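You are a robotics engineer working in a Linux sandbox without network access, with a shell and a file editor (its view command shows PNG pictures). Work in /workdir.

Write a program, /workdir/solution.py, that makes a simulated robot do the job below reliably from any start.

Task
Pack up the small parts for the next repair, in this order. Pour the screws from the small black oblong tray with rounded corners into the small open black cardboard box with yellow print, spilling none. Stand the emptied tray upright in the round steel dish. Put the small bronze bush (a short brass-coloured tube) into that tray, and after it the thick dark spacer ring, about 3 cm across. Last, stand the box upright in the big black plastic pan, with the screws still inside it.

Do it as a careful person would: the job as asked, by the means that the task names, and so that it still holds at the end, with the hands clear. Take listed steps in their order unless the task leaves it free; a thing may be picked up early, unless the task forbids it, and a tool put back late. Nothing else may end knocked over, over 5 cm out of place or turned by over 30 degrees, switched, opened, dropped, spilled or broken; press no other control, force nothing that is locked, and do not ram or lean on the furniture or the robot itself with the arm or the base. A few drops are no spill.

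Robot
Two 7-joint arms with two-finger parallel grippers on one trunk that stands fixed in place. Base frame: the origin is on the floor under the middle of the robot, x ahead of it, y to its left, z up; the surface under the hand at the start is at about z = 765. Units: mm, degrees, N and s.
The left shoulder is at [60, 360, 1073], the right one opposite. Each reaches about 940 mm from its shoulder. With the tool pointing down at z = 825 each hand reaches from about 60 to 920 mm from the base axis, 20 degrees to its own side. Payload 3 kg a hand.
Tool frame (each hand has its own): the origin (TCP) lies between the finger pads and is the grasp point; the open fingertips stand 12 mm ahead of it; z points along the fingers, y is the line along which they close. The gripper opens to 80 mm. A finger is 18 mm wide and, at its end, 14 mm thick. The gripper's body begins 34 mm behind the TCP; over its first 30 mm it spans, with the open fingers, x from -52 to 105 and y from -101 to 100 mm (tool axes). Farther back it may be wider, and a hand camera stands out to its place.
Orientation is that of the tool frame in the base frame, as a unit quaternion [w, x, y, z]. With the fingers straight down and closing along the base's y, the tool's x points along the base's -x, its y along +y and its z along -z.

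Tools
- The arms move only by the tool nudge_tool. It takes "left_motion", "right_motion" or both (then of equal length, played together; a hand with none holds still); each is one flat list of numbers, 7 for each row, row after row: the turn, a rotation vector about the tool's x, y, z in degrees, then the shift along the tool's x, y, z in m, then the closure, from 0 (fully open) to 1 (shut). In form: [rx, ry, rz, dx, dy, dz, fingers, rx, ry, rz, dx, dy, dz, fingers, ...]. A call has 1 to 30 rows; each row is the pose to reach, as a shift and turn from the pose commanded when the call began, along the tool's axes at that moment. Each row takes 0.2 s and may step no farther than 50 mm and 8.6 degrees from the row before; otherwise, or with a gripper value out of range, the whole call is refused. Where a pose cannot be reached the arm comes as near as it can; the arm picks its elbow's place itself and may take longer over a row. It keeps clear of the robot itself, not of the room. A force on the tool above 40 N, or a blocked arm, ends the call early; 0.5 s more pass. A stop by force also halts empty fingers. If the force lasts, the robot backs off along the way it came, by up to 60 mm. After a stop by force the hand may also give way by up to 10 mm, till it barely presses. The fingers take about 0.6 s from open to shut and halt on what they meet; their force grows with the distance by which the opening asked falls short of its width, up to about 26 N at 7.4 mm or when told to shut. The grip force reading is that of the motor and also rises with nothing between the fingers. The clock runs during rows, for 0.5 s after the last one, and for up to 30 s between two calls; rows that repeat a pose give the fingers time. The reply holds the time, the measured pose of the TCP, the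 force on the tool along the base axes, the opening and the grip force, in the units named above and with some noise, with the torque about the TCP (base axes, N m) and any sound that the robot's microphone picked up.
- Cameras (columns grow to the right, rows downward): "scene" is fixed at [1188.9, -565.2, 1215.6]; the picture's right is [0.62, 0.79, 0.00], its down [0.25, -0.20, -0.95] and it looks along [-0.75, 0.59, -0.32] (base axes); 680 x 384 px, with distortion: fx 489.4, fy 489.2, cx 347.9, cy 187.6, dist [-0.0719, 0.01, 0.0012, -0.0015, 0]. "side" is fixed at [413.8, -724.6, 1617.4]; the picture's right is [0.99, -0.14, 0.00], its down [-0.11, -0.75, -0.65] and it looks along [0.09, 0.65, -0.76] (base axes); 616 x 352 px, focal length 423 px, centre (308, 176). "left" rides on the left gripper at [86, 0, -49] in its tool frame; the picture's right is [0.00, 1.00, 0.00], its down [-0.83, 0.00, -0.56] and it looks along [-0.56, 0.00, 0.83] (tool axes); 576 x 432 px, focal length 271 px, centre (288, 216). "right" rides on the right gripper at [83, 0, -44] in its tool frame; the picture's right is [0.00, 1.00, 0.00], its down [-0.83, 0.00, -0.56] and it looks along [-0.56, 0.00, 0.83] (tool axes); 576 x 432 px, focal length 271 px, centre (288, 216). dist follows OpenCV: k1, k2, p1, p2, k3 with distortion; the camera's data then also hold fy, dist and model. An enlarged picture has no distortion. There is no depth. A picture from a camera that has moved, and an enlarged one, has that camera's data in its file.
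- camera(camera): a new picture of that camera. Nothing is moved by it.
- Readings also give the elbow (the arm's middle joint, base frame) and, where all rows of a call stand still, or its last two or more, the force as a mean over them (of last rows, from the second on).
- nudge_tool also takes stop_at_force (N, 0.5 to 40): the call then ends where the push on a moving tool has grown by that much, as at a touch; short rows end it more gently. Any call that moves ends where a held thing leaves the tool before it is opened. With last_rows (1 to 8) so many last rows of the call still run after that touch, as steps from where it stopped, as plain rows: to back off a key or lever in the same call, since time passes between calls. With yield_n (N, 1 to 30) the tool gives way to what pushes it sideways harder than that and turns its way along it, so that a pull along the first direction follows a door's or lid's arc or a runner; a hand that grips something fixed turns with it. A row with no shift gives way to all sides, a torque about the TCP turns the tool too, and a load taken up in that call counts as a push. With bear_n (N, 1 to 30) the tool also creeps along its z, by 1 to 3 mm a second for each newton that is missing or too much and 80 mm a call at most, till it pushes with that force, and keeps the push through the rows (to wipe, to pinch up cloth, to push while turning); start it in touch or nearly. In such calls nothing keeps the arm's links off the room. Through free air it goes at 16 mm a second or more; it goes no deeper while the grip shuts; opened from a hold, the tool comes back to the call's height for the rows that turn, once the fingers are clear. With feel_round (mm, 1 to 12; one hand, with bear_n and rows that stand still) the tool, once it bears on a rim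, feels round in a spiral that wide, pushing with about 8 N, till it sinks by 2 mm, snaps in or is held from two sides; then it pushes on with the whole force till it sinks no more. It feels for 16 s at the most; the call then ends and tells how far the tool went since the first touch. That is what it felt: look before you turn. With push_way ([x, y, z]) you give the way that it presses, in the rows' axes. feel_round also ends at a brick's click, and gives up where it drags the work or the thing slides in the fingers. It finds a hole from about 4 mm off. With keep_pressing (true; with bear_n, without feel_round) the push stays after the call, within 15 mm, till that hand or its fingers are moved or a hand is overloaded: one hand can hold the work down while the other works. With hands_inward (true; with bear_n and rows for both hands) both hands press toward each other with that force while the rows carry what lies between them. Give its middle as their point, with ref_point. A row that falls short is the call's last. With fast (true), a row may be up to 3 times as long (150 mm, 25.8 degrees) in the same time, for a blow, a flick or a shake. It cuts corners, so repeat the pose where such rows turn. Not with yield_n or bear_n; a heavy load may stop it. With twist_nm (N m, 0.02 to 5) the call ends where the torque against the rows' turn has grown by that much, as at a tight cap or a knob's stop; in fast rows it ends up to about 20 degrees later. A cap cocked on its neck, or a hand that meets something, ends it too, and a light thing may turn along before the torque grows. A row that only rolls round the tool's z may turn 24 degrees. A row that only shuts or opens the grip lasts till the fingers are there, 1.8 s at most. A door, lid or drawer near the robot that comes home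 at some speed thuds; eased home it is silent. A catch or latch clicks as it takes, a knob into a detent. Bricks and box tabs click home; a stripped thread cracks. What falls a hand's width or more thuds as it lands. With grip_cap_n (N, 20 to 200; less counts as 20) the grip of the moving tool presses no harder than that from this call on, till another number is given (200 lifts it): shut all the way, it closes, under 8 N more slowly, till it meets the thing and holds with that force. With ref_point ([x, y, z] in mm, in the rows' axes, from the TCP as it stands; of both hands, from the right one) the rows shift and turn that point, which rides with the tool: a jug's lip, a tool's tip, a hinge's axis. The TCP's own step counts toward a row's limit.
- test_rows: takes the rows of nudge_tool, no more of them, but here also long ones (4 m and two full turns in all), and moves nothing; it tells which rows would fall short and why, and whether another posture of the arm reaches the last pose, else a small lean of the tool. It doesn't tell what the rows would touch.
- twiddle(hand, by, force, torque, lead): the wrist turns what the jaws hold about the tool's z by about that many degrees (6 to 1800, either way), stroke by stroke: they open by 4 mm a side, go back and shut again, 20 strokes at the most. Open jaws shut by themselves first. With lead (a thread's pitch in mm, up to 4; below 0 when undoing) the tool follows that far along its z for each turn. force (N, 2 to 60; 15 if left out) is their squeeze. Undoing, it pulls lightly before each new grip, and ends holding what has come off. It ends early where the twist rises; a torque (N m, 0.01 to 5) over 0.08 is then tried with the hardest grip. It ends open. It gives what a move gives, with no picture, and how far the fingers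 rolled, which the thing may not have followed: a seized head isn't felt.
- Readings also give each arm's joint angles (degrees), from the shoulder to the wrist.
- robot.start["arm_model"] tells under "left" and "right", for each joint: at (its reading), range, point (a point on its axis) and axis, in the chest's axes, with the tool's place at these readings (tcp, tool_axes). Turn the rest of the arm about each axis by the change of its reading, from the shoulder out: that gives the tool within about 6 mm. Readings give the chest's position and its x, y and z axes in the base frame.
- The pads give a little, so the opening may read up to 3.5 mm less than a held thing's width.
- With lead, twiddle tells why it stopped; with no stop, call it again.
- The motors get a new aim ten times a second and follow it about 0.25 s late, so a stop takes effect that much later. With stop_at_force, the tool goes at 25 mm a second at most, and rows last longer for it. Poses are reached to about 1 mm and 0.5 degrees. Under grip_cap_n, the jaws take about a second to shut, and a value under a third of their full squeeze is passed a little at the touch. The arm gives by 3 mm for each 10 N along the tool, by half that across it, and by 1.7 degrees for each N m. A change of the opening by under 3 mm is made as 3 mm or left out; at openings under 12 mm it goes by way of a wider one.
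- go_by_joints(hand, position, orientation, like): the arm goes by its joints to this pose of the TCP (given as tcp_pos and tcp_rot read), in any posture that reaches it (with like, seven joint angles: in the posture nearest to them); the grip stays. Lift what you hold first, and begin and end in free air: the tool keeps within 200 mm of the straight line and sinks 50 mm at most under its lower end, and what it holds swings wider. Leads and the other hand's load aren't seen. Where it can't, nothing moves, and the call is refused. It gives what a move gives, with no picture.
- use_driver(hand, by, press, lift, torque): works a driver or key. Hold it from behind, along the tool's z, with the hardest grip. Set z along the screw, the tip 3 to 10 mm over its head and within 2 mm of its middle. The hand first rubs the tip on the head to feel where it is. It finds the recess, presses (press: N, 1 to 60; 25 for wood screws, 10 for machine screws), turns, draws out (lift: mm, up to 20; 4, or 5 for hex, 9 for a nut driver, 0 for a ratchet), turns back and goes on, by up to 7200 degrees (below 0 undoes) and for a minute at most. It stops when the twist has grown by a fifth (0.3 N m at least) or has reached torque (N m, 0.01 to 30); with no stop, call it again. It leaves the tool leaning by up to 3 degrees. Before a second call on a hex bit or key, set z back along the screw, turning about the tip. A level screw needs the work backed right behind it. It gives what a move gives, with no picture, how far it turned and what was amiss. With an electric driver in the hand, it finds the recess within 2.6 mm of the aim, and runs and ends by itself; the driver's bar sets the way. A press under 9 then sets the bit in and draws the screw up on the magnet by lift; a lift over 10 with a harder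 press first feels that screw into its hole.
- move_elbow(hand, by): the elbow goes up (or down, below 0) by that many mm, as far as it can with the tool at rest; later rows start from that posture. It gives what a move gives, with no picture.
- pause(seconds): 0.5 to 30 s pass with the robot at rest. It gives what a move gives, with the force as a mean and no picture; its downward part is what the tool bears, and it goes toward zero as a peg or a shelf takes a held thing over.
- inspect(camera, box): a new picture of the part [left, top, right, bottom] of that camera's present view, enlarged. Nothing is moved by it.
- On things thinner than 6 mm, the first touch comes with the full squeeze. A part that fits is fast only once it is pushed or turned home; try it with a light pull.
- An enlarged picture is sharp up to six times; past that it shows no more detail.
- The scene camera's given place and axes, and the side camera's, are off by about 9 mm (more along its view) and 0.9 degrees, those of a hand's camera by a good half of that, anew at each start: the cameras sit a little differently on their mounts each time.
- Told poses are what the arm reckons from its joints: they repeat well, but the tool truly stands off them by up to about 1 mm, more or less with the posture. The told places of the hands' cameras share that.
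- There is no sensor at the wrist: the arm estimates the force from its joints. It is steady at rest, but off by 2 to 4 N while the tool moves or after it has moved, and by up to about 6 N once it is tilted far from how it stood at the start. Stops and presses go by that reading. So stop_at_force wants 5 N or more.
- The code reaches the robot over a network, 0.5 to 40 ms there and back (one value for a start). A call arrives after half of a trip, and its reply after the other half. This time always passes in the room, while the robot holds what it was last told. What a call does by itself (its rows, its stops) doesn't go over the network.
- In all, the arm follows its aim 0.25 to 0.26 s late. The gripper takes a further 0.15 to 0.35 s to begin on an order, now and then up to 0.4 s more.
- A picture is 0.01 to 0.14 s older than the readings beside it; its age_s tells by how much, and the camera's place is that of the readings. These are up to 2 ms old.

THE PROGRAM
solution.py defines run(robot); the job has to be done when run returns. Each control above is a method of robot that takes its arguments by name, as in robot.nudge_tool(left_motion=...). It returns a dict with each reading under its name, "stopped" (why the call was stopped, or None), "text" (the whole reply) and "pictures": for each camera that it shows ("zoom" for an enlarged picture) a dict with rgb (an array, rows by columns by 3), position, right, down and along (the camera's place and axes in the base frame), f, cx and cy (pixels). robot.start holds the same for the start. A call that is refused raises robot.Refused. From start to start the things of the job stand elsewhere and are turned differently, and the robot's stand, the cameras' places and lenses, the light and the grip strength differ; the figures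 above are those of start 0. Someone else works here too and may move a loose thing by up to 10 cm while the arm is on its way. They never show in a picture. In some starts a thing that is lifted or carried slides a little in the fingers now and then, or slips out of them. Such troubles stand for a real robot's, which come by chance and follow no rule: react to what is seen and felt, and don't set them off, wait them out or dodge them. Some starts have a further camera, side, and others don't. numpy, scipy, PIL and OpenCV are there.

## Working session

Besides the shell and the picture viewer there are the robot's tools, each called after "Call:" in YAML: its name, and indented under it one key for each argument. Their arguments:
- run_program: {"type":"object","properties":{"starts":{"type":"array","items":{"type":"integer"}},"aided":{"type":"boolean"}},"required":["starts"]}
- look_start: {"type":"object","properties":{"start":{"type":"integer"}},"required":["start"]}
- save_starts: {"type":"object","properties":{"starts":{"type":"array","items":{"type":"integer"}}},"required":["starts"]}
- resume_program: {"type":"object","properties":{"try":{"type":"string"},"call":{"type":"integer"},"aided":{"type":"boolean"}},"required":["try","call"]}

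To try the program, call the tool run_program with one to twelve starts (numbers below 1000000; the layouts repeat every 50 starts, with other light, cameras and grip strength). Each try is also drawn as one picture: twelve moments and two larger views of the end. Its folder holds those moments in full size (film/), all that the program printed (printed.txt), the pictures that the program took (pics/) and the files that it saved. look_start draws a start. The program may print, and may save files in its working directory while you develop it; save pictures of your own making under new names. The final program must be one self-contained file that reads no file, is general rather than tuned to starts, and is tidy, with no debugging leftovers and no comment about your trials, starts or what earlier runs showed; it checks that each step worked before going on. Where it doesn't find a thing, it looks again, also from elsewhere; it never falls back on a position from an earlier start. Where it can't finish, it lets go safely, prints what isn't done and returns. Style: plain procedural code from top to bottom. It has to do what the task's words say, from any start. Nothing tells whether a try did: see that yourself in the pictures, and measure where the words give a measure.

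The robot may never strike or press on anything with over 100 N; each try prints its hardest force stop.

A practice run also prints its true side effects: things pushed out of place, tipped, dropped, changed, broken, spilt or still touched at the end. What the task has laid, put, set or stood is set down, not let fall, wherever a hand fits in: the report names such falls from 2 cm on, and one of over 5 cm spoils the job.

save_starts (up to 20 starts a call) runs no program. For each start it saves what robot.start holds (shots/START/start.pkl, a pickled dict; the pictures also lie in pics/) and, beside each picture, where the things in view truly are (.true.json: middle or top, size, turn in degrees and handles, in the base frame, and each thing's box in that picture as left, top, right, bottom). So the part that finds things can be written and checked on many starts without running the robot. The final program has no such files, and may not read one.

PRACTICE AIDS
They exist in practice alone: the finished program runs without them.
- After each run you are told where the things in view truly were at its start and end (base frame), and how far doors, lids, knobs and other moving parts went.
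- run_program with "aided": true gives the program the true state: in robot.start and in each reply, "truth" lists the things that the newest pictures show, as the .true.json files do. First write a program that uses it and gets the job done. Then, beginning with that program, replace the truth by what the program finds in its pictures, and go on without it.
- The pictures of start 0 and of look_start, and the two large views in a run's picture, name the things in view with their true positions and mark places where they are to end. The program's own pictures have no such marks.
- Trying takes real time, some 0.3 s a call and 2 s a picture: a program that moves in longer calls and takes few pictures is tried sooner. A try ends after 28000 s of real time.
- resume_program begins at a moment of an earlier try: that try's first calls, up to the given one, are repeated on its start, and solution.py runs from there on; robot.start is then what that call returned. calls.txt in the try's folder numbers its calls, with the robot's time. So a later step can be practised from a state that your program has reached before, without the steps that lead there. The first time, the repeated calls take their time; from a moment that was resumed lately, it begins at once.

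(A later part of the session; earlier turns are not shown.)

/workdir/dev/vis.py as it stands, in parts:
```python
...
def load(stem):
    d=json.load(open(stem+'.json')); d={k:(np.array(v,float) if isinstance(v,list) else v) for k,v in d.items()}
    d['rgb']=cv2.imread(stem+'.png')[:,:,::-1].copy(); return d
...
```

```bash
cd /workdir && cat dev/calib.py dev/sweep.py dev/det.py dev/det2.py dev/vis.py dev/mont.py
```

```text
import sys; sys.path.insert(0,'dev')
import numpy as np, cv2, glob, pickle, time
from scipy.optimize import least_squares
from vis import load
TABLE=760.
def rot(v): return cv2.Rodrigues(np.asarray(v,float))[0]
def cam(P,side):
    return dict(side=side,rgb=P['rgb'],p=np.array(P['position'],float),R=np.array([P['right'],P['down'],P['along']],float).T,f=P['f'],c=np.array([P['cx'],P['cy']]))
def fixed(v,d): 
    return dict(v,p=v['p']+v['R']@d[:3],R=v['R']@rot(np.radians(d[3:])))
def project(v,X):
    d=(X-v['p'])@v['R']; return v['c']-.5+v['f']*d[...,:2]/np.maximum(d[...,2:],1e-3)
def plan(v,lo,hi,z,res):
    x,y=np.meshgrid(np.arange(lo[0],hi[0],res),np.arange(lo[1],hi[1],res))
    uv=project(v,np.dstack([x,y,np.full_like(x,z)])).astype(np.float32)
    h,w=v['rgb'].shape[:2]
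    seen=(uv[...,0]>1)&(uv[...,0]<w-2)&(uv[...,1]>1)&(uv[...,1]<h-2)
    ray=(uv-v['c'])/v['f']
    seen&=~((ray[...,1]>.26)&(np.abs(ray[...,0])>.28))
    return cv2.remap(v['rgb'],uv[...,0],uv[...,1],cv2.INTER_LINEAR),seen
def tracks(views):
    lo,hi,res=np.array([200,-500]),np.array([1050,600]),1.4
    maps=[]
    for v in views:
        im,seen=plan(v,lo,hi,TABLE+5,res)
        g=np.log(cv2.cvtColor(im,cv2.COLOR_RGB2GRAY).astype(np.float32)+20)
        g=cv2.GaussianBlur(g,(0,0),.9)-cv2.GaussianBlur(g,(0,0),8)
        maps.append((np.clip(128+200*g*seen,0,255).astype(np.uint8),cv2.erode(seen.astype(np.uint8),np.ones((15,15)))))
    out=[]
    for i,(a,ma) in enumerate(maps):
        pts=cv2.goodFeaturesToTrack(a,150,.02,12,mask=ma)
        if pts is None: continue
        rays=np.zeros((len(pts),len(views),3))
        for j,(b,mb) in enumerate(maps):
            q,ok,_=cv2.calcOpticalFlowPyrLK(a,b,pts,None,winSize=(15,15),maxLevel=2)
            for k in np.flatnonzero(ok):
                u,w=q[k,0]
                if 0<u<b.shape[1]-1 and 0<w<b.shape[0]-1 and mb[int(w),int(u)] and np.linalg.norm(q[k]-pts[k])<25:
                    like=cv2.matchTemplate(cv2.getRectSubPix(a,(15,15),tuple(map(float,pts[k,0]))),cv2.getRectSubPix(b,(15,15),(float(u),float(w))),cv2.TM_CCOEFF_NORMED)
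                    if like[0,0]>.85:
                        d=(np.r_[lo+res*q[k,0],TABLE+5]-views[j]['p'])@views[j]['R']; rays[k,j]=d/np.linalg.norm(d)
        out.append(rays)
    rays=np.concatenate(out)
    return rays[(rays[...,2]>0).sum(1)>=3]
def calibrate(views):
    rays=tracks(views)
    def solve(d):
        vs=[fixed(v,d[:6] if v['side']=='left' else d[6:]) for v in views]
        o=np.array([v['p'] for v in vs]); u=np.einsum('jab,kjb->kja',np.array([v['R'] for v in vs]),rays)
        use=rays[...,2]>0
        A=(np.eye(3)-u[...,:,None]*u[...,None,:])*use[...,None,None]
        X=np.linalg.solve(A.sum(1),np.einsum('kjab,jb->ka',A,o)[...,None])[...,0]
        e=np.einsum('kjab,kjb->kja',A,X[:,None]-o)
        return X,e/np.linalg.norm(X[:,None]-o,axis=2)[...,None]*400
    d=np.zeros(12); prior=np.tile([5,5,5,.5,.5,.5],2)
    flat=np.zeros(len(rays),bool)
    def res(d):
        X,e=solve(d); return np.r_[e[use].ravel(),.4*(X[flat,2]-765),.5*d/prior]
    for tol in (3.,1.2,1.2,1.2):
        use=rays[...,2]>0
        d=least_squares(res,d,loss='soft_l1',f_scale=.3,x_scale=prior,max_nfev=8).x
        X,e=solve(d); keep=np.linalg.norm(e,axis=2).max(1)<tol
        rays=rays[keep]; z=X[keep,2]
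        near=np.abs(z[:,None]-z)<1.0; flat=near[np.argmax(near.sum(1)*(np.abs(z-765)<6))]
    print(flat.sum(),end=' ')
    X,e=solve(d)
    return d,X,(rays[...,2]>0).sum(0),np.sqrt((e**2).sum()/(rays[...,2]>0).sum())
def getviews(s,run='006'):
    fs=sorted(f[:-4] for f in glob.glob(f'runs/{run}_start{s}/pics/*.png') if 'scene' not in f and 'side' not in f)
    vs=[]; side=None
    for f in fs:
        k=f.split('_')[-1]; side=k if k!='zoom' else side
        vs.append(dict(cam(load(f),side),zoom=k=='zoom',name=f))
    return vs
if __name__=='__main__':
    D={}
    for s in range(1,13):
        vs=getviews(s); t=time.time()
        d,X,n,rms=calibrate(vs[:10]); D[s]=d
        h,b=np.histogram(X[:,2],np.arange(750,790,.5)); 
        print(s,d.round(1),len(X),n,'rms %.2f'%rms,'zmode',b[np.argmax(np.convolve(h,[1,2,1],'same'))]+.25,'t %.1f'%(time.time()-t))
    pickle.dump(D,open('dev/D.pkl','wb'))
import sys; sys.path.insert(0,'dev')
from calib import *; from mont import mont
D=pickle.load(open('dev/D.pkl','rb'))
def relief(views):
    lo,hi,res=(180,-640),(1060,640),4.
    levels=np.arange(765,930,10.); scores=[]
    blur=lambda a:cv2.blur(a,(9,9))
    for z in levels:
        total=0;count=0;own=0
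        for v in views:
            im,seen=plan(v,lo,hi,z,res)
            g=np.log(cv2.cvtColor(im,cv2.COLOR_RGB2GRAY).astype(np.float32)+20)
            g-=cv2.GaussianBlur(g,(0,0),4)
            seen=cv2.erode(seen.astype(np.float32),np.ones((5,5)))
            g=g*seen/np.sqrt(blur(g*g)+.01)
            total=total+g; own=own+g*g; count=count+seen
        scores.append(blur(total**2-own)/np.maximum(blur(count*(count-1)),6))
    scores=np.array(scores)
    top=levels[scores.argmax(0)]
    top[(scores.max(0)<.2)|(scores.max(0)<scores[:2].max(0)+.1)]=765
    return cv2.medianBlur(top.astype(np.float32),5),scores.max(0)
ims=[]
for s in (1,3,5,6,8,12):
    vs=getviews(s)[:10]; vs=[fixed(v,D[s][:6] if v['side']=='left' else D[s][6:]) for v in vs]
    for v in vs: v['rgb']=cv2.GaussianBlur(v['rgb'],(0,0),1.2)
    t=time.time(); h,sc=relief(vs); print(time.time()-t)
    ims+=[cv2.applyColorMap(np.clip((h-765)*1.6,0,255).astype(np.uint8),cv2.COLORMAP_JET)]
mont(ims,6,'/tmp/a.png')
import sys; sys.path.insert(0,'dev')
from calib import *
def spin(deg): return rot([0,0,np.radians(deg)])
def outline(length,width,corner,gap):
    a,b=length/2-corner,width/2-corner; pts=[];nrm=[]
    for k,(sx,sy) in enumerate(((1,1),(-1,1),(-1,-1),(1,-1))):
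        n=max(1,round(np.pi/2*corner/gap)); centre=np.array([sx*a,sy*b,0])
        for t in np.pi/2*(k+(np.arange(n)+.5)/n):
            nrm.append([np.cos(t),np.sin(t),0]); pts.append(centre+corner*np.array(nrm[-1]))
        out=spin(90*k+90)[:,0]; run=2*(b if k%2 else a); n=round(run/gap)
        for t in (np.arange(n)+.5)/max(n,1):
            nrm.append(out); pts.append(centre+corner*out+t*run*spin(90*k+180)[:,0])
    return np.array(pts),np.array(nrm)
def sample(im,uv):
    uv=uv.astype(np.float32); s=uv.shape[:-1]
    return cv2.remap(im,uv.reshape(s[0],-1,2),None,cv2.INTER_LINEAR,borderMode=cv2.BORDER_REPLICATE).reshape(*s,-1)
def logim(v,mm,at):
    px=mm*v['f']/np.linalg.norm(at-v['p'])
    return np.log(cv2.GaussianBlur(v['rgb'].astype(np.float32),(0,0),max(px,.5))+15)
def edges(v,im,P,N,reach):
    s=np.linspace(-reach,reach,25)
    uv=project(v,P[:,None]+s[:,None]*N[:,None])
    g=np.linalg.norm(np.gradient(sample(im,uv),axis=1),axis=2)/(s[1]-s[0])
    k=(g*(1-.5*(s/reach)**2)).argmax(1); i=np.arange(len(P))
    h,w=im.shape[:2]; ok=(k>0)&(k<24)&(uv.min((1,2))>0)&(uv[...,0].max(1)<w-1)&(uv[...,1].max(1)<h-1)
    t=project(v,P+np.cross([0,0,1],N))-project(v,P); t/=np.linalg.norm(t,axis=1)[:,None]
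    return uv[i,k],np.c_[t[:,1],-t[:,0]],g[i,k]*ok
if __name__=='__main__':
    D=pickle.load(open('dev/D.pkl','rb'))
    data=[]
    for s in range(1,13):
        vs=[fixed(v,D[s][:6] if v['side']=='left' else D[s][6:]) for v in getviews(s)]
        data.append((vs,pickle.load(open(f'runs/006_start{s}/T.pkl','rb'))))
    for name,p0,gap in (('screw tray',[97,48,15,788],3),('screw tray',[88,39,10.5,788],3),('box of wood screws',[98,58,3,809],3),('steel parts dish',[151,151,75.5,802],6),('drain pan',[222,162,30,817],8),('spacer ring',[34,34,17,772],3),('spacer ring',[24,24,12,772],3),('bronze bush',[18,18,9,778],2),('bronze bush',[10.5,10.5,5.25,778],2)):
        p=np.array(p0+[0,0],float); rnd=p0[0]==p0[1]
        for it in range(3):
            pts,nrm=outline(*p[:3],gap); rows=[]
            for vs,T in data:
                c=np.r_[T[name]['centre'][:2],p[3]]; R=spin(T[name]['yaw']); c=c+R@np.r_[p[4:],0]
                for v in vs:
                    mm=np.linalg.norm(c-v['p'])/v['f']
                    if mm>(1.6 if p[0]>90 else 1.0 if p[0]>80 else .7) or (c-v['p'])@v['R'][:,2]<50: continue
                    P=pts@R.T+c; N=nrm@R.T
                    uv,n,g=edges(v,logim(v,.3,c),P,N,2+2*(p[0]>90)*(it==0)+mm/2); ok=g>.1
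                    if ok.mean()<.5: continue
                    e=((uv-project(v,P))*n).sum(1)*mm
                    J=lambda d:((project(v,P+d*.1)-project(v,P))*n).sum(1)*mm*10
                    cor=(np.abs(nrm[:,:2]).min(1)>1e-6)[:,None]
                    sx=np.sign(pts[:,:1])*R[:,0]/2; sy=np.sign(pts[:,1:2])*R[:,1]/2
                    A=np.c_[J(N/2) if rnd else J(sx),J(sy)*(not rnd),J((N-2*sx-2*sy)*cor)*(not rnd),J(np.array([0,0,1.])),J(R[:,0]),J(R[:,1])]
                    rows.append(np.c_[A,e][ok])
            M=np.concatenate(rows); d=least_squares(lambda d:np.r_[M[:,:6]@d-M[:,6],.01*d],np.zeros(6),loss='cauchy',f_scale=.7).x
            p+=d
            if rnd: p[1]=p[0]; p[2]=p[0]/2
        print(name,p.round(1),len(rows),np.median(np.abs(M[:,:6]@d-M[:,6])).round(2))
from vis import grid
def orth(v,c,z,yaw,hw,hh,res,step=10):
    a=np.radians(yaw); ex=np.array([np.cos(a),np.sin(a),0]); ey=np.array([-np.sin(a),np.cos(a),0])
    u,w=np.meshgrid(np.arange(-hw,hw,res),np.arange(-hh,hh,res))
    uv=project(v,np.array([c[0],c[1],z])+u[...,None]*ex-w[...,None]*ey).astype(np.float32)
    return grid(cv2.remap(v['rgb'],uv[...,0],uv[...,1],cv2.INTER_LINEAR),hw,hh,res,step)
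import sys; sys.path.insert(0,'dev')
from det import *
# length, width, corner radius, rim height, rim breadth, map cell
SHAPES={'tray':(97.3,48.8,16,22.5,4.4,1.5),'box':(94.5,56,4,54,0,2),'dish':(149.5,149.5,74.75,42,0,2.5),
        'pan':(224,165,33,58.5,0,3),'ring':(33.6,33.6,16.8,12,4.8,1.2),'bush':(17.7,17.7,8.85,18,4,1)}
NAMES={'tray':'screw tray','box':'box of wood screws','dish':'steel parts dish','pan':'drain pan','ring':'spacer ring','bush':'bronze bush'}
def search(name,views,lo,hi,foot,count=6):
    length,width,corner,height,rim,res=SHAPES[name]
    lo=np.array(lo[:2])-length/2-10; hi=np.array(hi[:2])+length/2+10
    ways=np.radians(np.arange(0,180,15)); total=0; seen_by=0
    for v in views:
        im,seen=plan(dict(v,rgb=v['rgb'] if v['f']<300 else cv2.GaussianBlur(v['rgb'],(0,0),res*v['f']/500)),lo,hi,foot+height,res)
        if not seen.any(): continue
        im=np.log(cv2.GaussianBlur(im.astype(np.float32),(0,0),.8)+15)
        gy,gx=np.gradient(im,axis=(0,1))
        xx,xy,yy=(gx*gx).sum(2),(gx*gy).sum(2),(gy*gy).sum(2)
        power=np.sqrt(xx+yy); way=.5*np.arctan2(2*xy,xx-yy)
        total=total+np.array([seen*power/(power+.1)*(np.cos(way-np.float32(w))**8-.25) for w in ways])
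        seen_by=seen_by+seen.astype(np.float32)
    if np.isscalar(total): return []
    maps=total/np.maximum(seen_by,1)*(seen_by/(seen_by+.3))
    pts,nrm=outline(length,width,corner,(length+width)/28)
    if rim: pts,nrm=np.r_[pts,pts-rim*nrm],np.r_[nrm,nrm]
    m=int(np.hypot(length,width)/2/res)+2; h,w=maps.shape[1:]
    maps=np.pad(maps,((0,0),(m,m),(m,m)))
    yaws=np.arange(0,180,4) if length>width else [0]
    best=np.full((h,w),-1.,np.float32); turn=np.zeros((h,w))
    for yaw in yaws:
        at=np.rint(pts@spin(yaw).T/res).astype(int)+m
        way=np.rint((np.degrees(np.arctan2(nrm[:,1],nrm[:,0]))+yaw)/15).astype(int)%12
        score=np.zeros((h,w),np.float32)
        for k,(i,j,_) in zip(way,at): score+=maps[k,j:j+h,i:i+w]
        score/=len(pts); turn[score>best]=yaw; best=np.maximum(best,score)
    out=[]
    for _ in range(count):
        j,i=np.unravel_index(best.argmax(),best.shape)
        out.append((float(best[j,i]),np.r_[lo+res*np.array([i,j]),foot],turn[j,i]))
        cv2.circle(best,(int(i),int(j)),int(width/2/res),-1,-1)
    return out
def tones(name,views,p,yaw):
    length,width,corner,height,rim,res=SHAPES[name]
    pts,nrm=outline(length,width,corner,(length+width)/28); out=[]
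    zones=[pts*.5,pts-nrm*max(rim/2,0 if rim else 5),pts+nrm*(6+length/20)]
    for v in views:
        uv=np.array([project(v,z@spin(yaw).T+p+[0,0,height]) for z in zones]); ok=inview(v,uv).all(0)
        if ok.mean()>.6:
            c=np.log(np.median(sample(v['rgb'],uv)[:,ok],axis=1)+10)
            out.append(np.r_[(c[:2]-c[2]).mean(1),(c[:2]-c[2])@[1,0,-1],(c[:2]-c[2])@[-.5,1,-.5]])
    return np.median(out,0) if out else np.full(6,np.nan)
def inview(v,uv):
    h,w=v['rgb'].shape[:2]; ray=(uv-v['c'])/v['f']
    return (uv.min(-1)>1)&(uv[...,0]<w-2)&(uv[...,1]<h-2)&~((ray[...,1]>.26)&(np.abs(ray[...,0])>.28))
if __name__=='__main__':
    D=pickle.load(open('dev/D.pkl','rb')); np.set_printoptions(suppress=True,linewidth=200,precision=2)
    for name in sys.argv[1:]:
      print(name)
      for s in range(1,13):
        vs=[fixed(v,D[s][:6] if v['side']=='left' else D[s][6:]) for v in getviews(s)][2:10]; T=pickle.load(open(f'runs/006_start{s}/T.pkl','rb'))
        t=T[NAMES[name]]; t0=time.time()
        c=search(name,vs,(200,-620),(950,620),t['foot_top_z'][0],3); dt=time.time()-t0
        k=int(np.argmin([np.linalg.norm(x[1][:2]-t['centre'][:2]) for x in c])); o=c[0 if k else 1]
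        print(s,'rank',k,'%.2f'%c[k][0],(c[k][1][:2]-t['centre'][:2]).round(0),round((c[k][2]-t['yaw']+90)%180-90) if name in('tray','box','pan') else '',tones(name,vs,*c[k][1:]),'| %.2f'%o[0],o[1][:2].round(),tones(name,vs,*o[1:]),'%.0fs'%dt)
import numpy as np, cv2, json
def load(stem):
    d=json.load(open(stem+'.json')); d={k:(np.array(v,float) if isinstance(v,list) else v) for k,v in d.items()}
    d['rgb']=cv2.imread(stem+'.png')[:,:,::-1].copy(); return d
def proj(P,X):
    d=np.asarray(X,float)-P['position']; w=d@P['along']
    return np.stack([P['cx']+P['f']*(d@P['right'])/w,P['cy']+P['f']*(d@P['down'])/w],-1)
def ortho(P,c,z,yaw,hw,hh,res):
    a=np.radians(yaw); ex=np.array([np.cos(a),np.sin(a),0]); ey=np.array([-np.sin(a),np.cos(a),0])
    u,v=np.meshgrid(np.arange(-hw,hw,res),np.arange(-hh,hh,res))
    X=np.array([c[0],c[1],z])+u[...,None]*ex-v[...,None]*ey
    uv=(proj(P,X)-0.5).astype(np.float32)
    return cv2.remap(P['rgb'],uv[...,0],uv[...,1],cv2.INTER_LINEAR)
def grid(im,hw,hh,res,step=10):
    im=np.ascontiguousarray(im[:,:,::-1]); o=im.copy()
    for x in np.arange(-(hw//step)*step,hw,step):
        u=int(round((x+hw)/res)); cv2.line(o,(u,0),(u,im.shape[0]),(255,255,0) if x else (0,0,255),1); cv2.putText(im,str(int(x)),(u+2,10),0,.35,(255,255,255))
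    for y in np.arange(-(hh//step)*step,hh,step):
        v=int(round((hh-y)/res)); cv2.line(o,(0,v),(im.shape[1],v),(255,255,0) if y else (0,0,255),1); cv2.putText(im,str(int(y)),(2,v-2),0,.35,(255,255,255))
    return cv2.addWeighted(im,.75,o,.25,0)
import sys,cv2,numpy as np
def mont(files,cols,out,scale=1.0):
    ims=[cv2.imread(f) if isinstance(f,str) else f for f in files]
    h=max(i.shape[0] for i in ims); w=max(i.shape[1] for i in ims)
    rows=(len(ims)+cols-1)//cols
    M=np.zeros((rows*h,cols*w,3),np.uint8)
    for k,i in enumerate(ims):
        M[k//cols*h:k//cols*h+i.shape[0],k%cols*w:k%cols*w+i.shape[1]]=i
    if scale!=1: M=cv2.resize(M,None,fx=scale,fy=scale,interpolation=cv2.INTER_AREA if scale<1 else cv2.INTER_CUBIC)
    cv2.imwrite(out,M)
if __name__=='__main__':
    mont(sys.argv[4:],int(sys.argv[2]),sys.argv[1],float(sys.argv[3]))
```

View /workdir/start0/pics/000_scene.png

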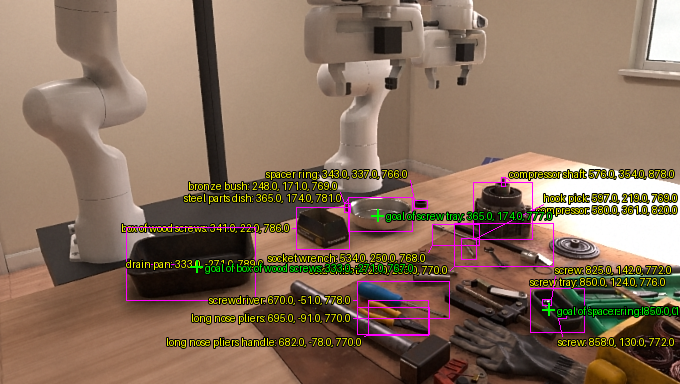

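```bash
cd /workdir && cat dev/ls_truth.py; python dev/ls_truth.py | head -52 | cut -c1-170; ls runs/008_start3/pics | grep png | tr '\n' ' '; cat solution.py | tail -40
```

```text
import json,glob,pickle,os
names=['screw tray','box of wood screws','steel parts dish','bronze bush','spacer ring','drain pan']
for s in range(60):
    if not os.path.exists(f'shots/{s}'): continue
    T={}
    for f in glob.glob(f'shots/{s}/pics/*.true.json'):
        for t in json.load(open(f))['things']:
            T.setdefault(t['name'],t)
    d=pickle.load(open(f'shots/{s}/start.pkl','rb'))
    print(s,' | '.join(('%4d %4d %4d %4d'%(*T[n]['centre'][:2],T[n]['foot_top_z'][0],T[n]['yaw']) if n in T else '-'*19) for n in names), list(d['pictures'])[3:])
0  850  124  765  -28 |  341   22  760    1 |  365  174  760    0 |  248  171  760 -121 |  343  337  760  -99 |  333 -271  760   67 ['side']
1  900   74  765  -28 |  415  -93  760  -37 |  330  154  760   33 |  269  -29  760   63 |  378  474  760  -35 |  461 -406  760  -45 ['side']
2  850   74  765  -28 |  251  -52  760    7 |  374  113  760 -179 |  391 -184  760  -46 |  248  114  760  -70 |  320 -346  760 -153 ['side']
3  900  -26  765  -28 |  496 -105  760  -78 |  345   96  760   68 |  368 -121  760  -65 |  404  237  760  158 |  326 -361  760   94 ['side']
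4  850   24  765  -28 |  424  -97  760 -180 |  360  100  760  -90 |  332  -89  760 -131 |  419  410  760  136 |  350 -407  760   14 ['side']
5  900   74  765  -28 |  412  -12  760   88 |  337  204  760 -177 |  401 -174  760  -13 |  328  333  760  161 |  445 -390  760 -150 ['side']
6  900   74  765  -28 |  483  -30  760  -16 |  397  129  760   11 |  400  260  760  107 |  481  334  760   90 |  318 -234  760   93 ['side']
7  850   24  765  -28 |  383  -37  760   62 |  276  186  760   94 |  220 -179  760   94 |  442  411  760  -67 |  344 -411  760   99 ['side']
8  900   74  765  -28 |  334  -89  760  -43 |  389   96  760 -116 |  477 -117  760  -26 |  432  509  760  -89 |  415 -390  760  -99 ['side']
9  900   24  765  -28 |  510 -114  760 -105 |  321  159  760  -90 |  383 -107  760  119 |  485  365  760   31 |  361 -503  760   85 ['side']
10  900   74  765  -28 |  411  -96  760 -169 |  353  155  760   52 |  484  110  760 -103 |  373  488  760 -152 |  386 -429  760  158 ['side']
11  900  -26  765  -28 |  421 -147  760   42 |  339   60  760   36 |  330 -134  760 -147 |  287  279  760  -19 |  395 -425  760  -21 ['side']
12  900  -26  765  -28 |  427 -111  760  116 |  390   56  760  -99 |  276 -271  760   37 |  402  426  760    9 |  364 -479  760   66 ['side']
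13  850  124  765  -28 |  411  -94  760   80 |  364  234  760    0 |  256   80  760  106 |  368  416  760  -91 |  367 -313  760 -168 ['side']
14  900  -26  765  -28 |  306 -164  760   24 |  418  250  760  169 |  423  -45  760  143 |  279  226  760   99 |  425 -488  760   -8 ['side']
15  850  -76  765  -28 |  402 -205  760  162 |  303   24  760  -84 |  240 -227  760   10 |  445  252  760 -155 |  392 -541  760  -88 ['side']
16  900  174  765  -28 |  424   76  760 -158 |  324  245  760   97 |  376  -23  760   39 |  338  382  760 -144 |  361 -343  760   48 ['side']
17  850   24  765  -28 |  276 -118  760   11 |  432   34  760  169 |  225  208  760   74 |  381  474  760   85 |  369 -464  760 -155 ['side']
18  850  -76  765  -28 |  308 -227  760  -57 |  275   52  760   83 |  458 -179  760  -23 |  240  232  760 -125 |  411 -544  760   32 ['side']
19  900   74  765  -28 |  351 -209  760  -96 |  330  152  760  155 |  332 -125  760    2 |  297  408  760  123 |  459 -431  760  123 ['side']
20  850   24  765  -28 |  290 -303  760 -164 |  322  114  760  167 |  295  -56  760   49 |  391  282  760   59 |  317 -497  760 -175 ['side']
21  900   24  765  -28 |  378 -131  760 -166 |  374  111  760  -18 |  501   91  760   37 |  454  378  760   15 |  368 -457  760   27 ['side']
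22  900   24  765  -28 |  368 -230  760   45 |  319   95  760   -1 |  404   -5  760  -99 |  490  340  760 -175 |  430 -482  760  -28 ['side']
23  900  124  765  -28 |  393  -34  760  -73 |  390  207  760 -168 |  277   74  760    0 |  384  530  760  -46 |  349 -243  760 -163 ['side']
24  900   74  765  -28 |  348  -33  760  -67 |  336  309  760   93 |  272  186  760   -3 |  511  362  760   67 |  462 -377  760   15 ['side']
25  850   24  765  -28 |  436  -62  760  -82 |  331  139  760   39 |  300 -148  760   -6 |  279  304  760   37 |  395 -505  760 -146 ['side']
26  900   74  765  -28 |  397  -86  760  104 |  400  120  760 -168 |  278  191  760  -27 |  281  316  760   92 |  490 -450  760  133 ['side']
27  900   74  765  -28 |  448  -44  760  -21 |  365  124  760  151 |  292  -84  760   41 |  305  273  760  109 |  326 -363  760   80 ['side']
28  900   74  765  -28 |  454  -53  760 -144 |  365  299  760  -52 |  266 -152  760 -155 |  508  379  760   35 |  348 -313  760   73 ['side']
29  900   74  765  -28 |  472 -186  760   85 |  345  151  760 -146 |  264 -145  760  -83 |  390  387  760  -17 |  348 -439  760   21 ['side']
30  850   74  765  -28 |  305 -129  760 -155 |  360  172  760  168 |  274  -48  760  -79 |  423  387  760  115 |  320 -293  760    7 ['side']
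31  900   74  765  -28 |  514  -35  760   66 |  311  190  760  178 |  432 -123  760 -128 |  320  491  760   87 |  350 -432  760 -115 ['side']
32  900   74  765  -28 |  347 -106  760  -84 |  348   68  760  -11 |  380 -196  760   16 |  396  255  760   92 |  416 -340  760   13 ['side']
33  850   24  765  -28 |  369 -111  760  138 |  305   90  760   82 |  237 -124  760  -88 |  322  292  760   48 |  351 -345  760   39 ['side']
34  850   24  765  -28 |  373 -181  760 -175 |  312  172  760 -104 |  414   -6  760  170 |  297  418  760 -119 |  337 -443  760   61 ['side']
35  850   24  765  -28 |  276  -13  760 -122 |  365  192  760    5 |  325 -115  760  -23 |  330  319  760  137 |  333 -457  760   65 ['side']
36  900   74  765  -28 |  442 -128  760  -65 |  373  156  760   36 |  341  -44  760  122 |  474  385  760    4 |  395 -352  760  -53 ['side']
37  850   24  765  -28 |  438 -161  760  -86 |  349   57  760   65 |  301 -164  760  102 |  332  347  760  136 |  318 -410  760   70 ['side']
38  900   24  765  -28 |  507  -70  760    2 |  390  139  760  -95 |  318  -21  760 -103 |  268  156  760   96 |  359 -479  760    8 ['side']
39  850   24  765  -28 |  405  -82  760    1 |  298  113  760   98 |  337   -1  760  113 |  273  301  760  132 |  305 -450  760   40 ['side']
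40  900  174  765  -28 |  419  -38  760  177 |  460  169  760    5 |  268   70  760   33 |  288  521  760  116 |  351 -318  760   97 ['side']
41  850   74  765  -28 |  386 -159  760 -161 |  419    6  760  -86 |  307  -76  760   41 |  301  305  760    2 |  377 -358  760   90 ['side']
42  900   74  765  -28 |  398 -224  760 -118 |  384  172  760   86 |  481 -118  760  147 |  409  313  760   66 |  345 -431  760   11 ['side']
43  850   24  765  -28 |  405 -130  760  -90 |  427   29  760   98 |  394  164  760 -101 |  423  380  760   25 |  353 -297  760    6 ['side']
44  850   24  765  -28 |  267 -175  760  -79 |  298   91  760   -6 |  311  -54  760   -5 |  385  374  760   19 |  312 -496  760  -88 ['side']
45  850  124  765  -28 |  385  -77  760   66 |  327  143  760  -20 |  245  -30  760    6 |  311  272  760   93 |  438 -372  760   91 ['side']
46  850   24  765  -28 |  321 -131  760  157 |  303  158  760 -120 |  456   -8  760 -128 |  361  373  760  172 |  341 -433  760 -149 ['side']
47  900   74  765  -28 |  470  -56  760  -83 |  342  165  760  -20 |  410   41  760  -64 |  297  464  760  -62 |  413 -373  760  -26 ['side']
48  850  124  765  -28 |  419 -167  760   76 |  352  208  760   35 |  222  -40  760   68 |  294  394  760   84 |  430 -407  760   14 ['side']
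49  900  124  765  -28 |  487  -48  760    3 |  361  354  760 -129 |  280  108  760  125 |  465  549  760   47 |  508 -382  760   32 ['side']
50  850  124  765  -28 |  341   22  760    1 |  365  174  760    0 |  248  171  760 -121 |  343  337  760  -99 |  333 -271  760   67 ['side']
51  900   74  765  -28 |  415  -93  760  -37 |  330  154  760   33 |  269  -29  760   63 |  378  474  760  -35 |  461 -406  760  -45 ['side']
000_left.png 000_right.png 000_scene.png 000_side.png 007_left.png 008_zoom.png 010_left.png 011_zoom.png 012_right.png 013_zoom.png 014_right.png 015_zoom.png 017_left.png 018_zoom.png 022_left.png 023_right.png 024_zoom.png 029_left.png     return r
def shot(side,c=None,half=48):
    r=call('camera',camera=side); P=r['pictures'][side]
    if c is not None:
        d=np.array(c)-P['position']; u=P['cx']+P['f']*d@P['right']/(d@P['along']); v=P['cy']+P['f']*d@P['down']/(d@P['along'])
        u=np.clip(u,half,2*P['cx']-half-1); v=np.clip(v,half*.75,2*P['cy']-half*.75-1)
        call('inspect',camera=side,box=[int(u-half),int(v-half*.75),int(u+half),int(v+half*.75)])
    return r
def path(side,pts,grip=0,step=40,turn=7.5,**kw):
    rows=rows_to(side,pts,grip,step,turn)
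    for i in range(0,len(rows),30):
        r=call('nudge_tool',**{side+'_motion':flat(side,rows[i:i+30],grip)},**kw)
        if r['stopped']: print('stopped',r['stopped']); break
    return r
def state(side,tag=''):
    r=S['last']; print(tag,r['clock'],r[side+'_tcp_pos'],'F',r[side+'_force'],'open',r[side+'_opening'],r[side+'_finger_force'],'q',r[side+'_joint angles'])
MOUNT=np.array([86,0,-49.])
def tr(tag):
    print(tag,[(t['name'][:10],t['centre'],t['yaw'],t['tilt']) for t in S['last']['truth'] if t['name'] in('screw tray','screw')])
def run(robot):
    init(robot); T=truth(robot.start)
    c=np.array(T['screw tray']['centre']); yaw=T['screw tray']['yaw']
    a=np.array([np.cos(np.radians(yaw)),np.sin(np.radians(yaw)),0]); w=np.array([-a[1],a[0],0]); up=np.array([0,0,1.])
    path('right',[(c+[-260,-330,170],tool(75,45))])
    R=tool(yaw+180,-37); g=c-34*a+20.5*w+14.5*up; h=g-25*a+60*up
    q,ok=ik('left',[20,40,0,60,0,40,-180],h,R,200); print(q,ok)
    path('left',[pose('left')],.84)
    call('go_by_joints',hand='left',position=h.tolist(),orientation=quat(R),like=q.tolist()); state('left','hover')
    print(call('test_rows',left_motion=flat('left',rows_to('left',[(g+20*up,R),(g,R)],0,10),.84))['text'])
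    path('left',[(g+18*up,R),(g+18*up,R)],.84,step=15); state('left','above'); print(g+18*up)
    shot('left',c,110); tr('a')

    path('left',[(g,R)],.84,step=4,stop_at_force=8); state('left','down'); print(g); tr('b')
    shot('left',c,150); shot('right',c+[-250,170,100],110); shot('right',c,50)
    path('left',[pose('left')],1); state('left','shut'); tr('c'); shot('left',c,150)
    path('left',[(g+8*up-2*a,R)],1,step=5); state('left','lift'); tr('d')
    path('left',[(g+60*up-20*a,R)],1,step=10); state('left','lift'); tr('e'); shot('left'); shot('right',c+60*up,50)
    for k in range(3):
        path('left',[(g+80*up-(60+50*k)*a,R)],1,step=15); state('left','lift'); tr('f')
    shot('left')Exception ignored on flushing sys.stdout:
BrokenPipeError: [Errno 32] Broken pipe
```

```bash
cd /workdir && python dev/mont.py /tmp/a.png 3 0.8 $(ls runs/006_start2/pics/*.png | grep -v -e scene -e side | head -12) && python -c "
import pickle
T=pickle.load(open('runs/006_start2/T.pkl','rb'))
for k,v in T.items(): print(k,{a:b for a,b in v.items() if a not in ('name','box')})
" | cut -c1-220
```

```text
screw tray {'centre': [850.0, 74.0, 776.0], 'size': [94.0, 46.0, 22.0], 'yaw': -28.0, 'tilt': 0, 'foot_top_z': [765.0, 787.0]}
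box of wood screws {'centre': [251.0, -52.0, 786.0], 'size': [112.0, 72.0, 52.0], 'yaw': 7.0, 'tilt': 0, 'foot_top_z': [760.0, 812.0]}
screw {'centre': [874.0, 59.0, 772.0], 'size': [15.0, 9.0, 8.0], 'yaw': 46.0, 'tilt': 9, 'foot_top_z': [767.0, 777.0]}
steel parts dish {'centre': [374.0, 113.0, 781.0], 'size': [150.0, 146.0, 42.0], 'yaw': -179.0, 'tilt': 0, 'foot_top_z': [760.0, 802.0]}
bronze bush {'centre': [391.0, -184.0, 769.0], 'size': [18.0, 18.0, 18.0], 'yaw': -46.0, 'tilt': 0, 'foot_top_z': [760.0, 778.0]}
spacer ring {'centre': [248.0, 114.0, 766.0], 'size': [34.0, 34.0, 12.0], 'yaw': -70.0, 'tilt': 0, 'foot_top_z': [760.0, 772.0]}
drain pan {'centre': [320.0, -346.0, 789.0], 'size': [220.0, 160.0, 58.0], 'yaw': -153.0, 'tilt': 0, 'foot_top_z': [760.0, 818.0]}
compressor shaft {'centre': [576.0, 304.0, 878.0], 'moves': 'turns', 'axis': [0.0, 0.0, 1.0], 'pivot': [576.0, 304.0, 875.0], 'now': -0.0, 'shut_open': [0.0, 360.0]}
compressor {'centre': [580.0, 311.0, 820.0], 'size': [118.0, 143.0, 110.0], 'yaw': -90.0, 'tilt': 0, 'foot_top_z': [765.0, 875.0]}
socket wrench {'centre': [534.0, 200.0, 768.0], 'size': [127.0, 20.0, 12.0], 'yaw': 4.0, 'tilt': 0, 'foot_top_z': [762.0, 774.0]}
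hook pick {'centre': [597.0, 169.0, 769.0], 'size': [89.0, 16.0, 9.0], 'yaw': -32.0, 'tilt': 0, 'foot_top_z': [765.0, 774.0]}
wire scrap {'centre': [545.0, 84.0, 766.0], 'size': [25.0, 9.0, 2.0], 'yaw': -82.0, 'tilt': 0, 'foot_top_z': [765.0, 767.0]}
cold chisel {'centre': [629.0, 233.0, 770.0], 'size': [242.0, 16.0, 11.0], 'yaw': 1.0, 'tilt': 0, 'foot_top_z': [765.0, 776.0]}
8 mm spanner {'centre': [661.0, 174.0, 767.0], 'size': [93.0, 21.0, 4.0], 'yaw': 147.0, 'tilt': 0, 'foot_top_z': [765.0, 769.0]}
short socket {'centre': [715.0, 211.0, 776.0], 'size': [30.0, 22.0, 22.0], 'yaw': 5.0, 'tilt': 15, 'foot_top_z': [762.0, 790.0]}
circlip {'centre': [752.0, 203.0, 766.0], 'size': [34.0, 35.0, 2.0], 'yaw': -150.0, 'tilt': 0, 'foot_top_z': [765.0, 767.0]}
puller left jaw {'centre': [765.0, 58.0, 773.0], 'moves': 'turns', 'axis': [0.0, 0.0, -1.0], 'pivot': [808.0, 34.0, 774.0], 'now': -0.0, 'shut_open': [-8.0, 30.0]}
thrust washer {'centre': [688.0, 52.0, 766.0], 'size': [20.0, 20.0, 2.0], 'yaw': -90.0, 'tilt': 0, 'foot_top_z': [765.0, 766.0]}
puller tip {'centre': [703.0, 15.0, 774.0], 'moves': 'slides', 'axis': [-1.0, 0.02, 0.0], 'now': -0.0, 'shut_open': [-50.0, 20.0]}
screwdriver {'centre': [670.0, -101.0, 778.0], 'size': [157.0, 26.0, 26.0], 'yaw': 17.0, 'tilt': 0, 'foot_top_z': [765.0, 791.0]}
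long nose pliers {'centre': [695.0, -141.0, 770.0], 'size': [121.0, 30.0, 10.0], 'yaw': 14.0, 'tilt': 0, 'foot_top_z': [765.0, 775.0]}
long nose pliers handle {'centre': [682.0, -128.0, 770.0], 'moves': 'turns', 'axis': [0.0, 0.0, -1.0], 'pivot': [715.0, -129.0, 770.0], 'now': 0.0, 'shut_open': [0.0, 32.0]}
club hammer {'centre': [669.0, -194.0, 780.0], 'size': [304.0, 78.0, 34.0], 'yaw': 6.0, 'tilt': 1, 'foot_top_z': [760.0, 800.0]}
puller right jaw {'centre': [758.0, -20.0, 773.0], 'moves': 'turns', 'axis': [0.0, 0.0, 1.0], 'pivot': [808.0, -8.0, 774.0], 'now': -0.0, 'shut_open': [-8.0, 30.0]}
extension bar {'centre': [614.0, 44.0, 770.0], 'size': [96.0, 12.0, 12.0], 'yaw': -164.0, 'tilt': 1, 'foot_top_z': [763.0, 777.0]}
deep socket {'centre': [642.0, 5.0, 773.0], 'size': [66.0, 18.0, 18.0], 'yaw': -129.0, 'tilt': 15, 'foot_top_z': [761.0, 786.0]}
puller screw {'centre': [804.0, 13.0, 774.0], 'handles': [[876.0, 12.0, 774.0]], 'moves': 'turns', 'axis': [-1.0, 0.02, 0.0], 'pivot': [808.0, 13.0, 774.0], 'now': -0.0, 'shut_open': [0.0, 360.0]}
bearing puller {'centre': [808.0, 13.0, 774.0], 'size': [20.0, 52.0, 18.0], 'yaw': 179.0, 'tilt': 0, 'foot_top_z': [765.0, 783.0]}
```

View /tmp/a.png

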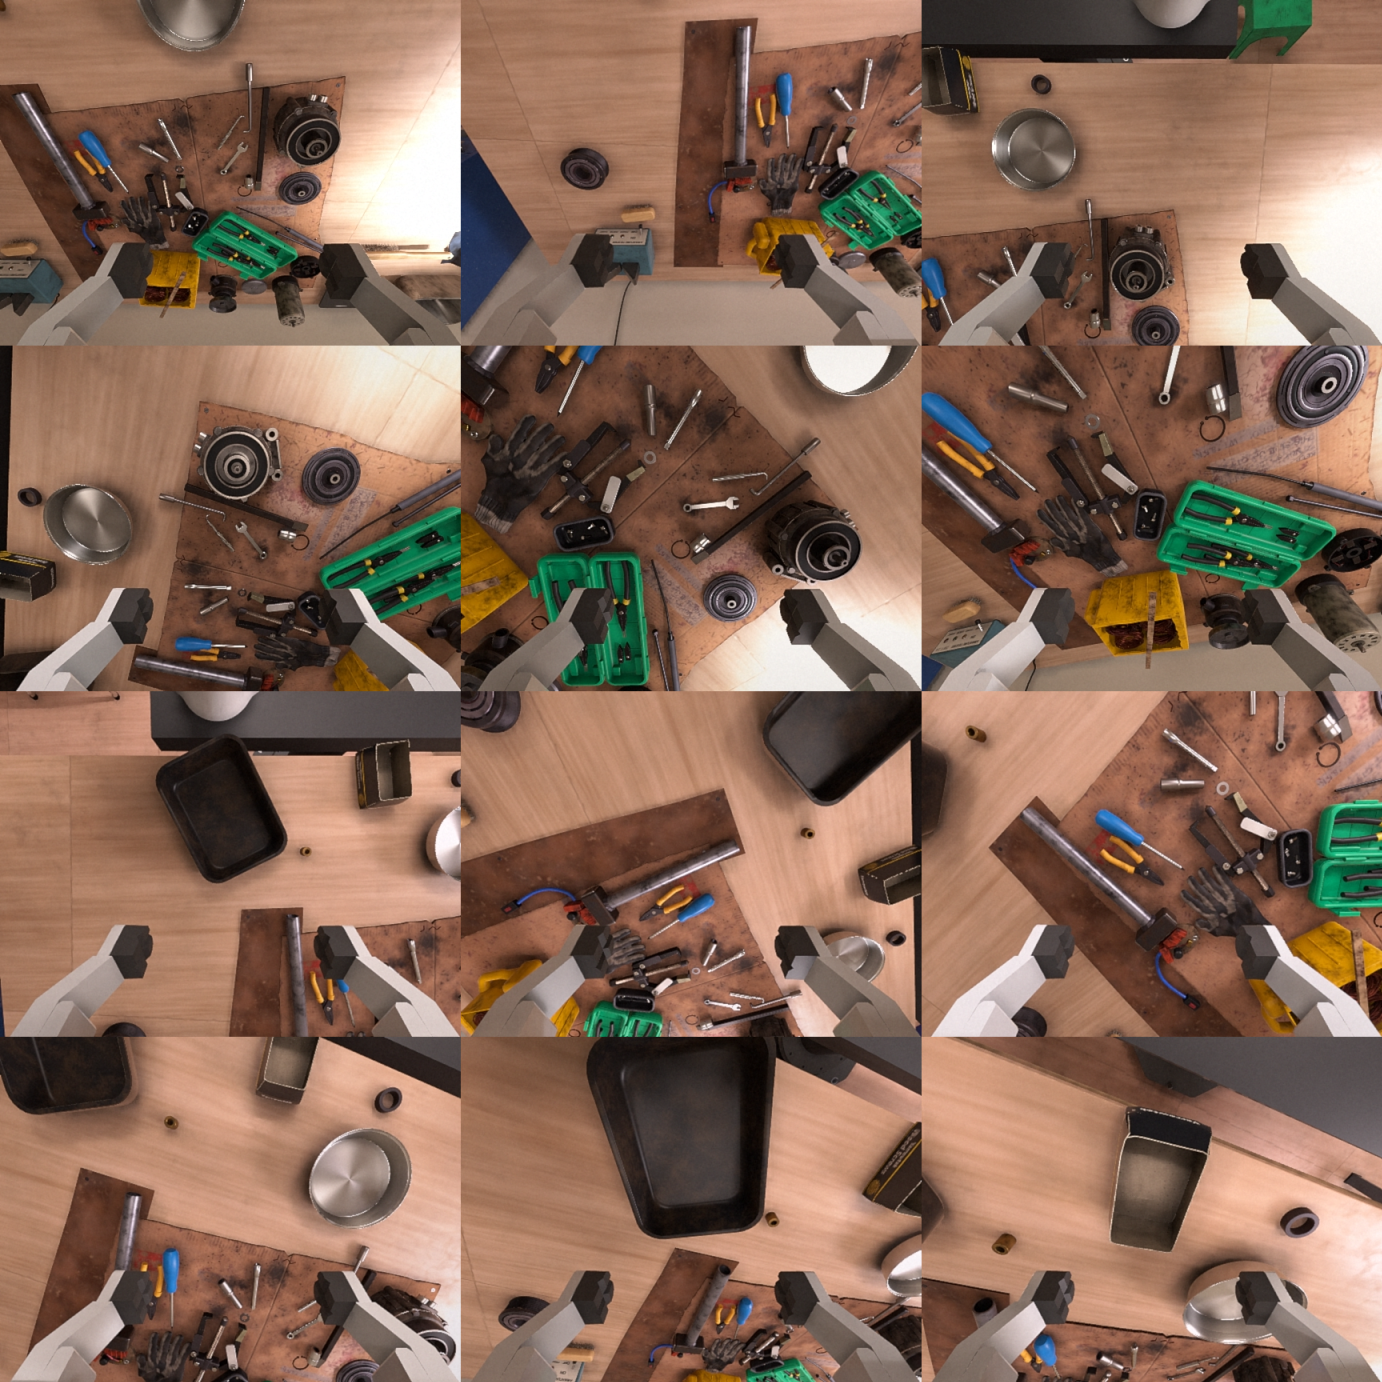

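```bash
cd /workdir && ls runs/006_start2/pics/*.png | xargs -n1 basename | tr '\n' ' '; python dev/mont.py /tmp/a.png 4 0.65 $(ls runs/006_start2/pics/*.png | grep -v -e scene -e side | tail -n +13) runs/008_start3/pics/{010_left,011_zoom,022_left,029_left,024_zoom}.png
```

```text
000_left.png 000_right.png 000_scene.png 000_side.png 003_left.png 006_left.png 008_left.png 011_left.png 014_right.png 017_right.png 019_right.png 022_right.png 024_right.png 027_right.png 028_zoom.png 030_right.png 031_zoom.png 035_left.png 038_left.png 039_zoom.png 042_left.png 043_zoom.png 
```

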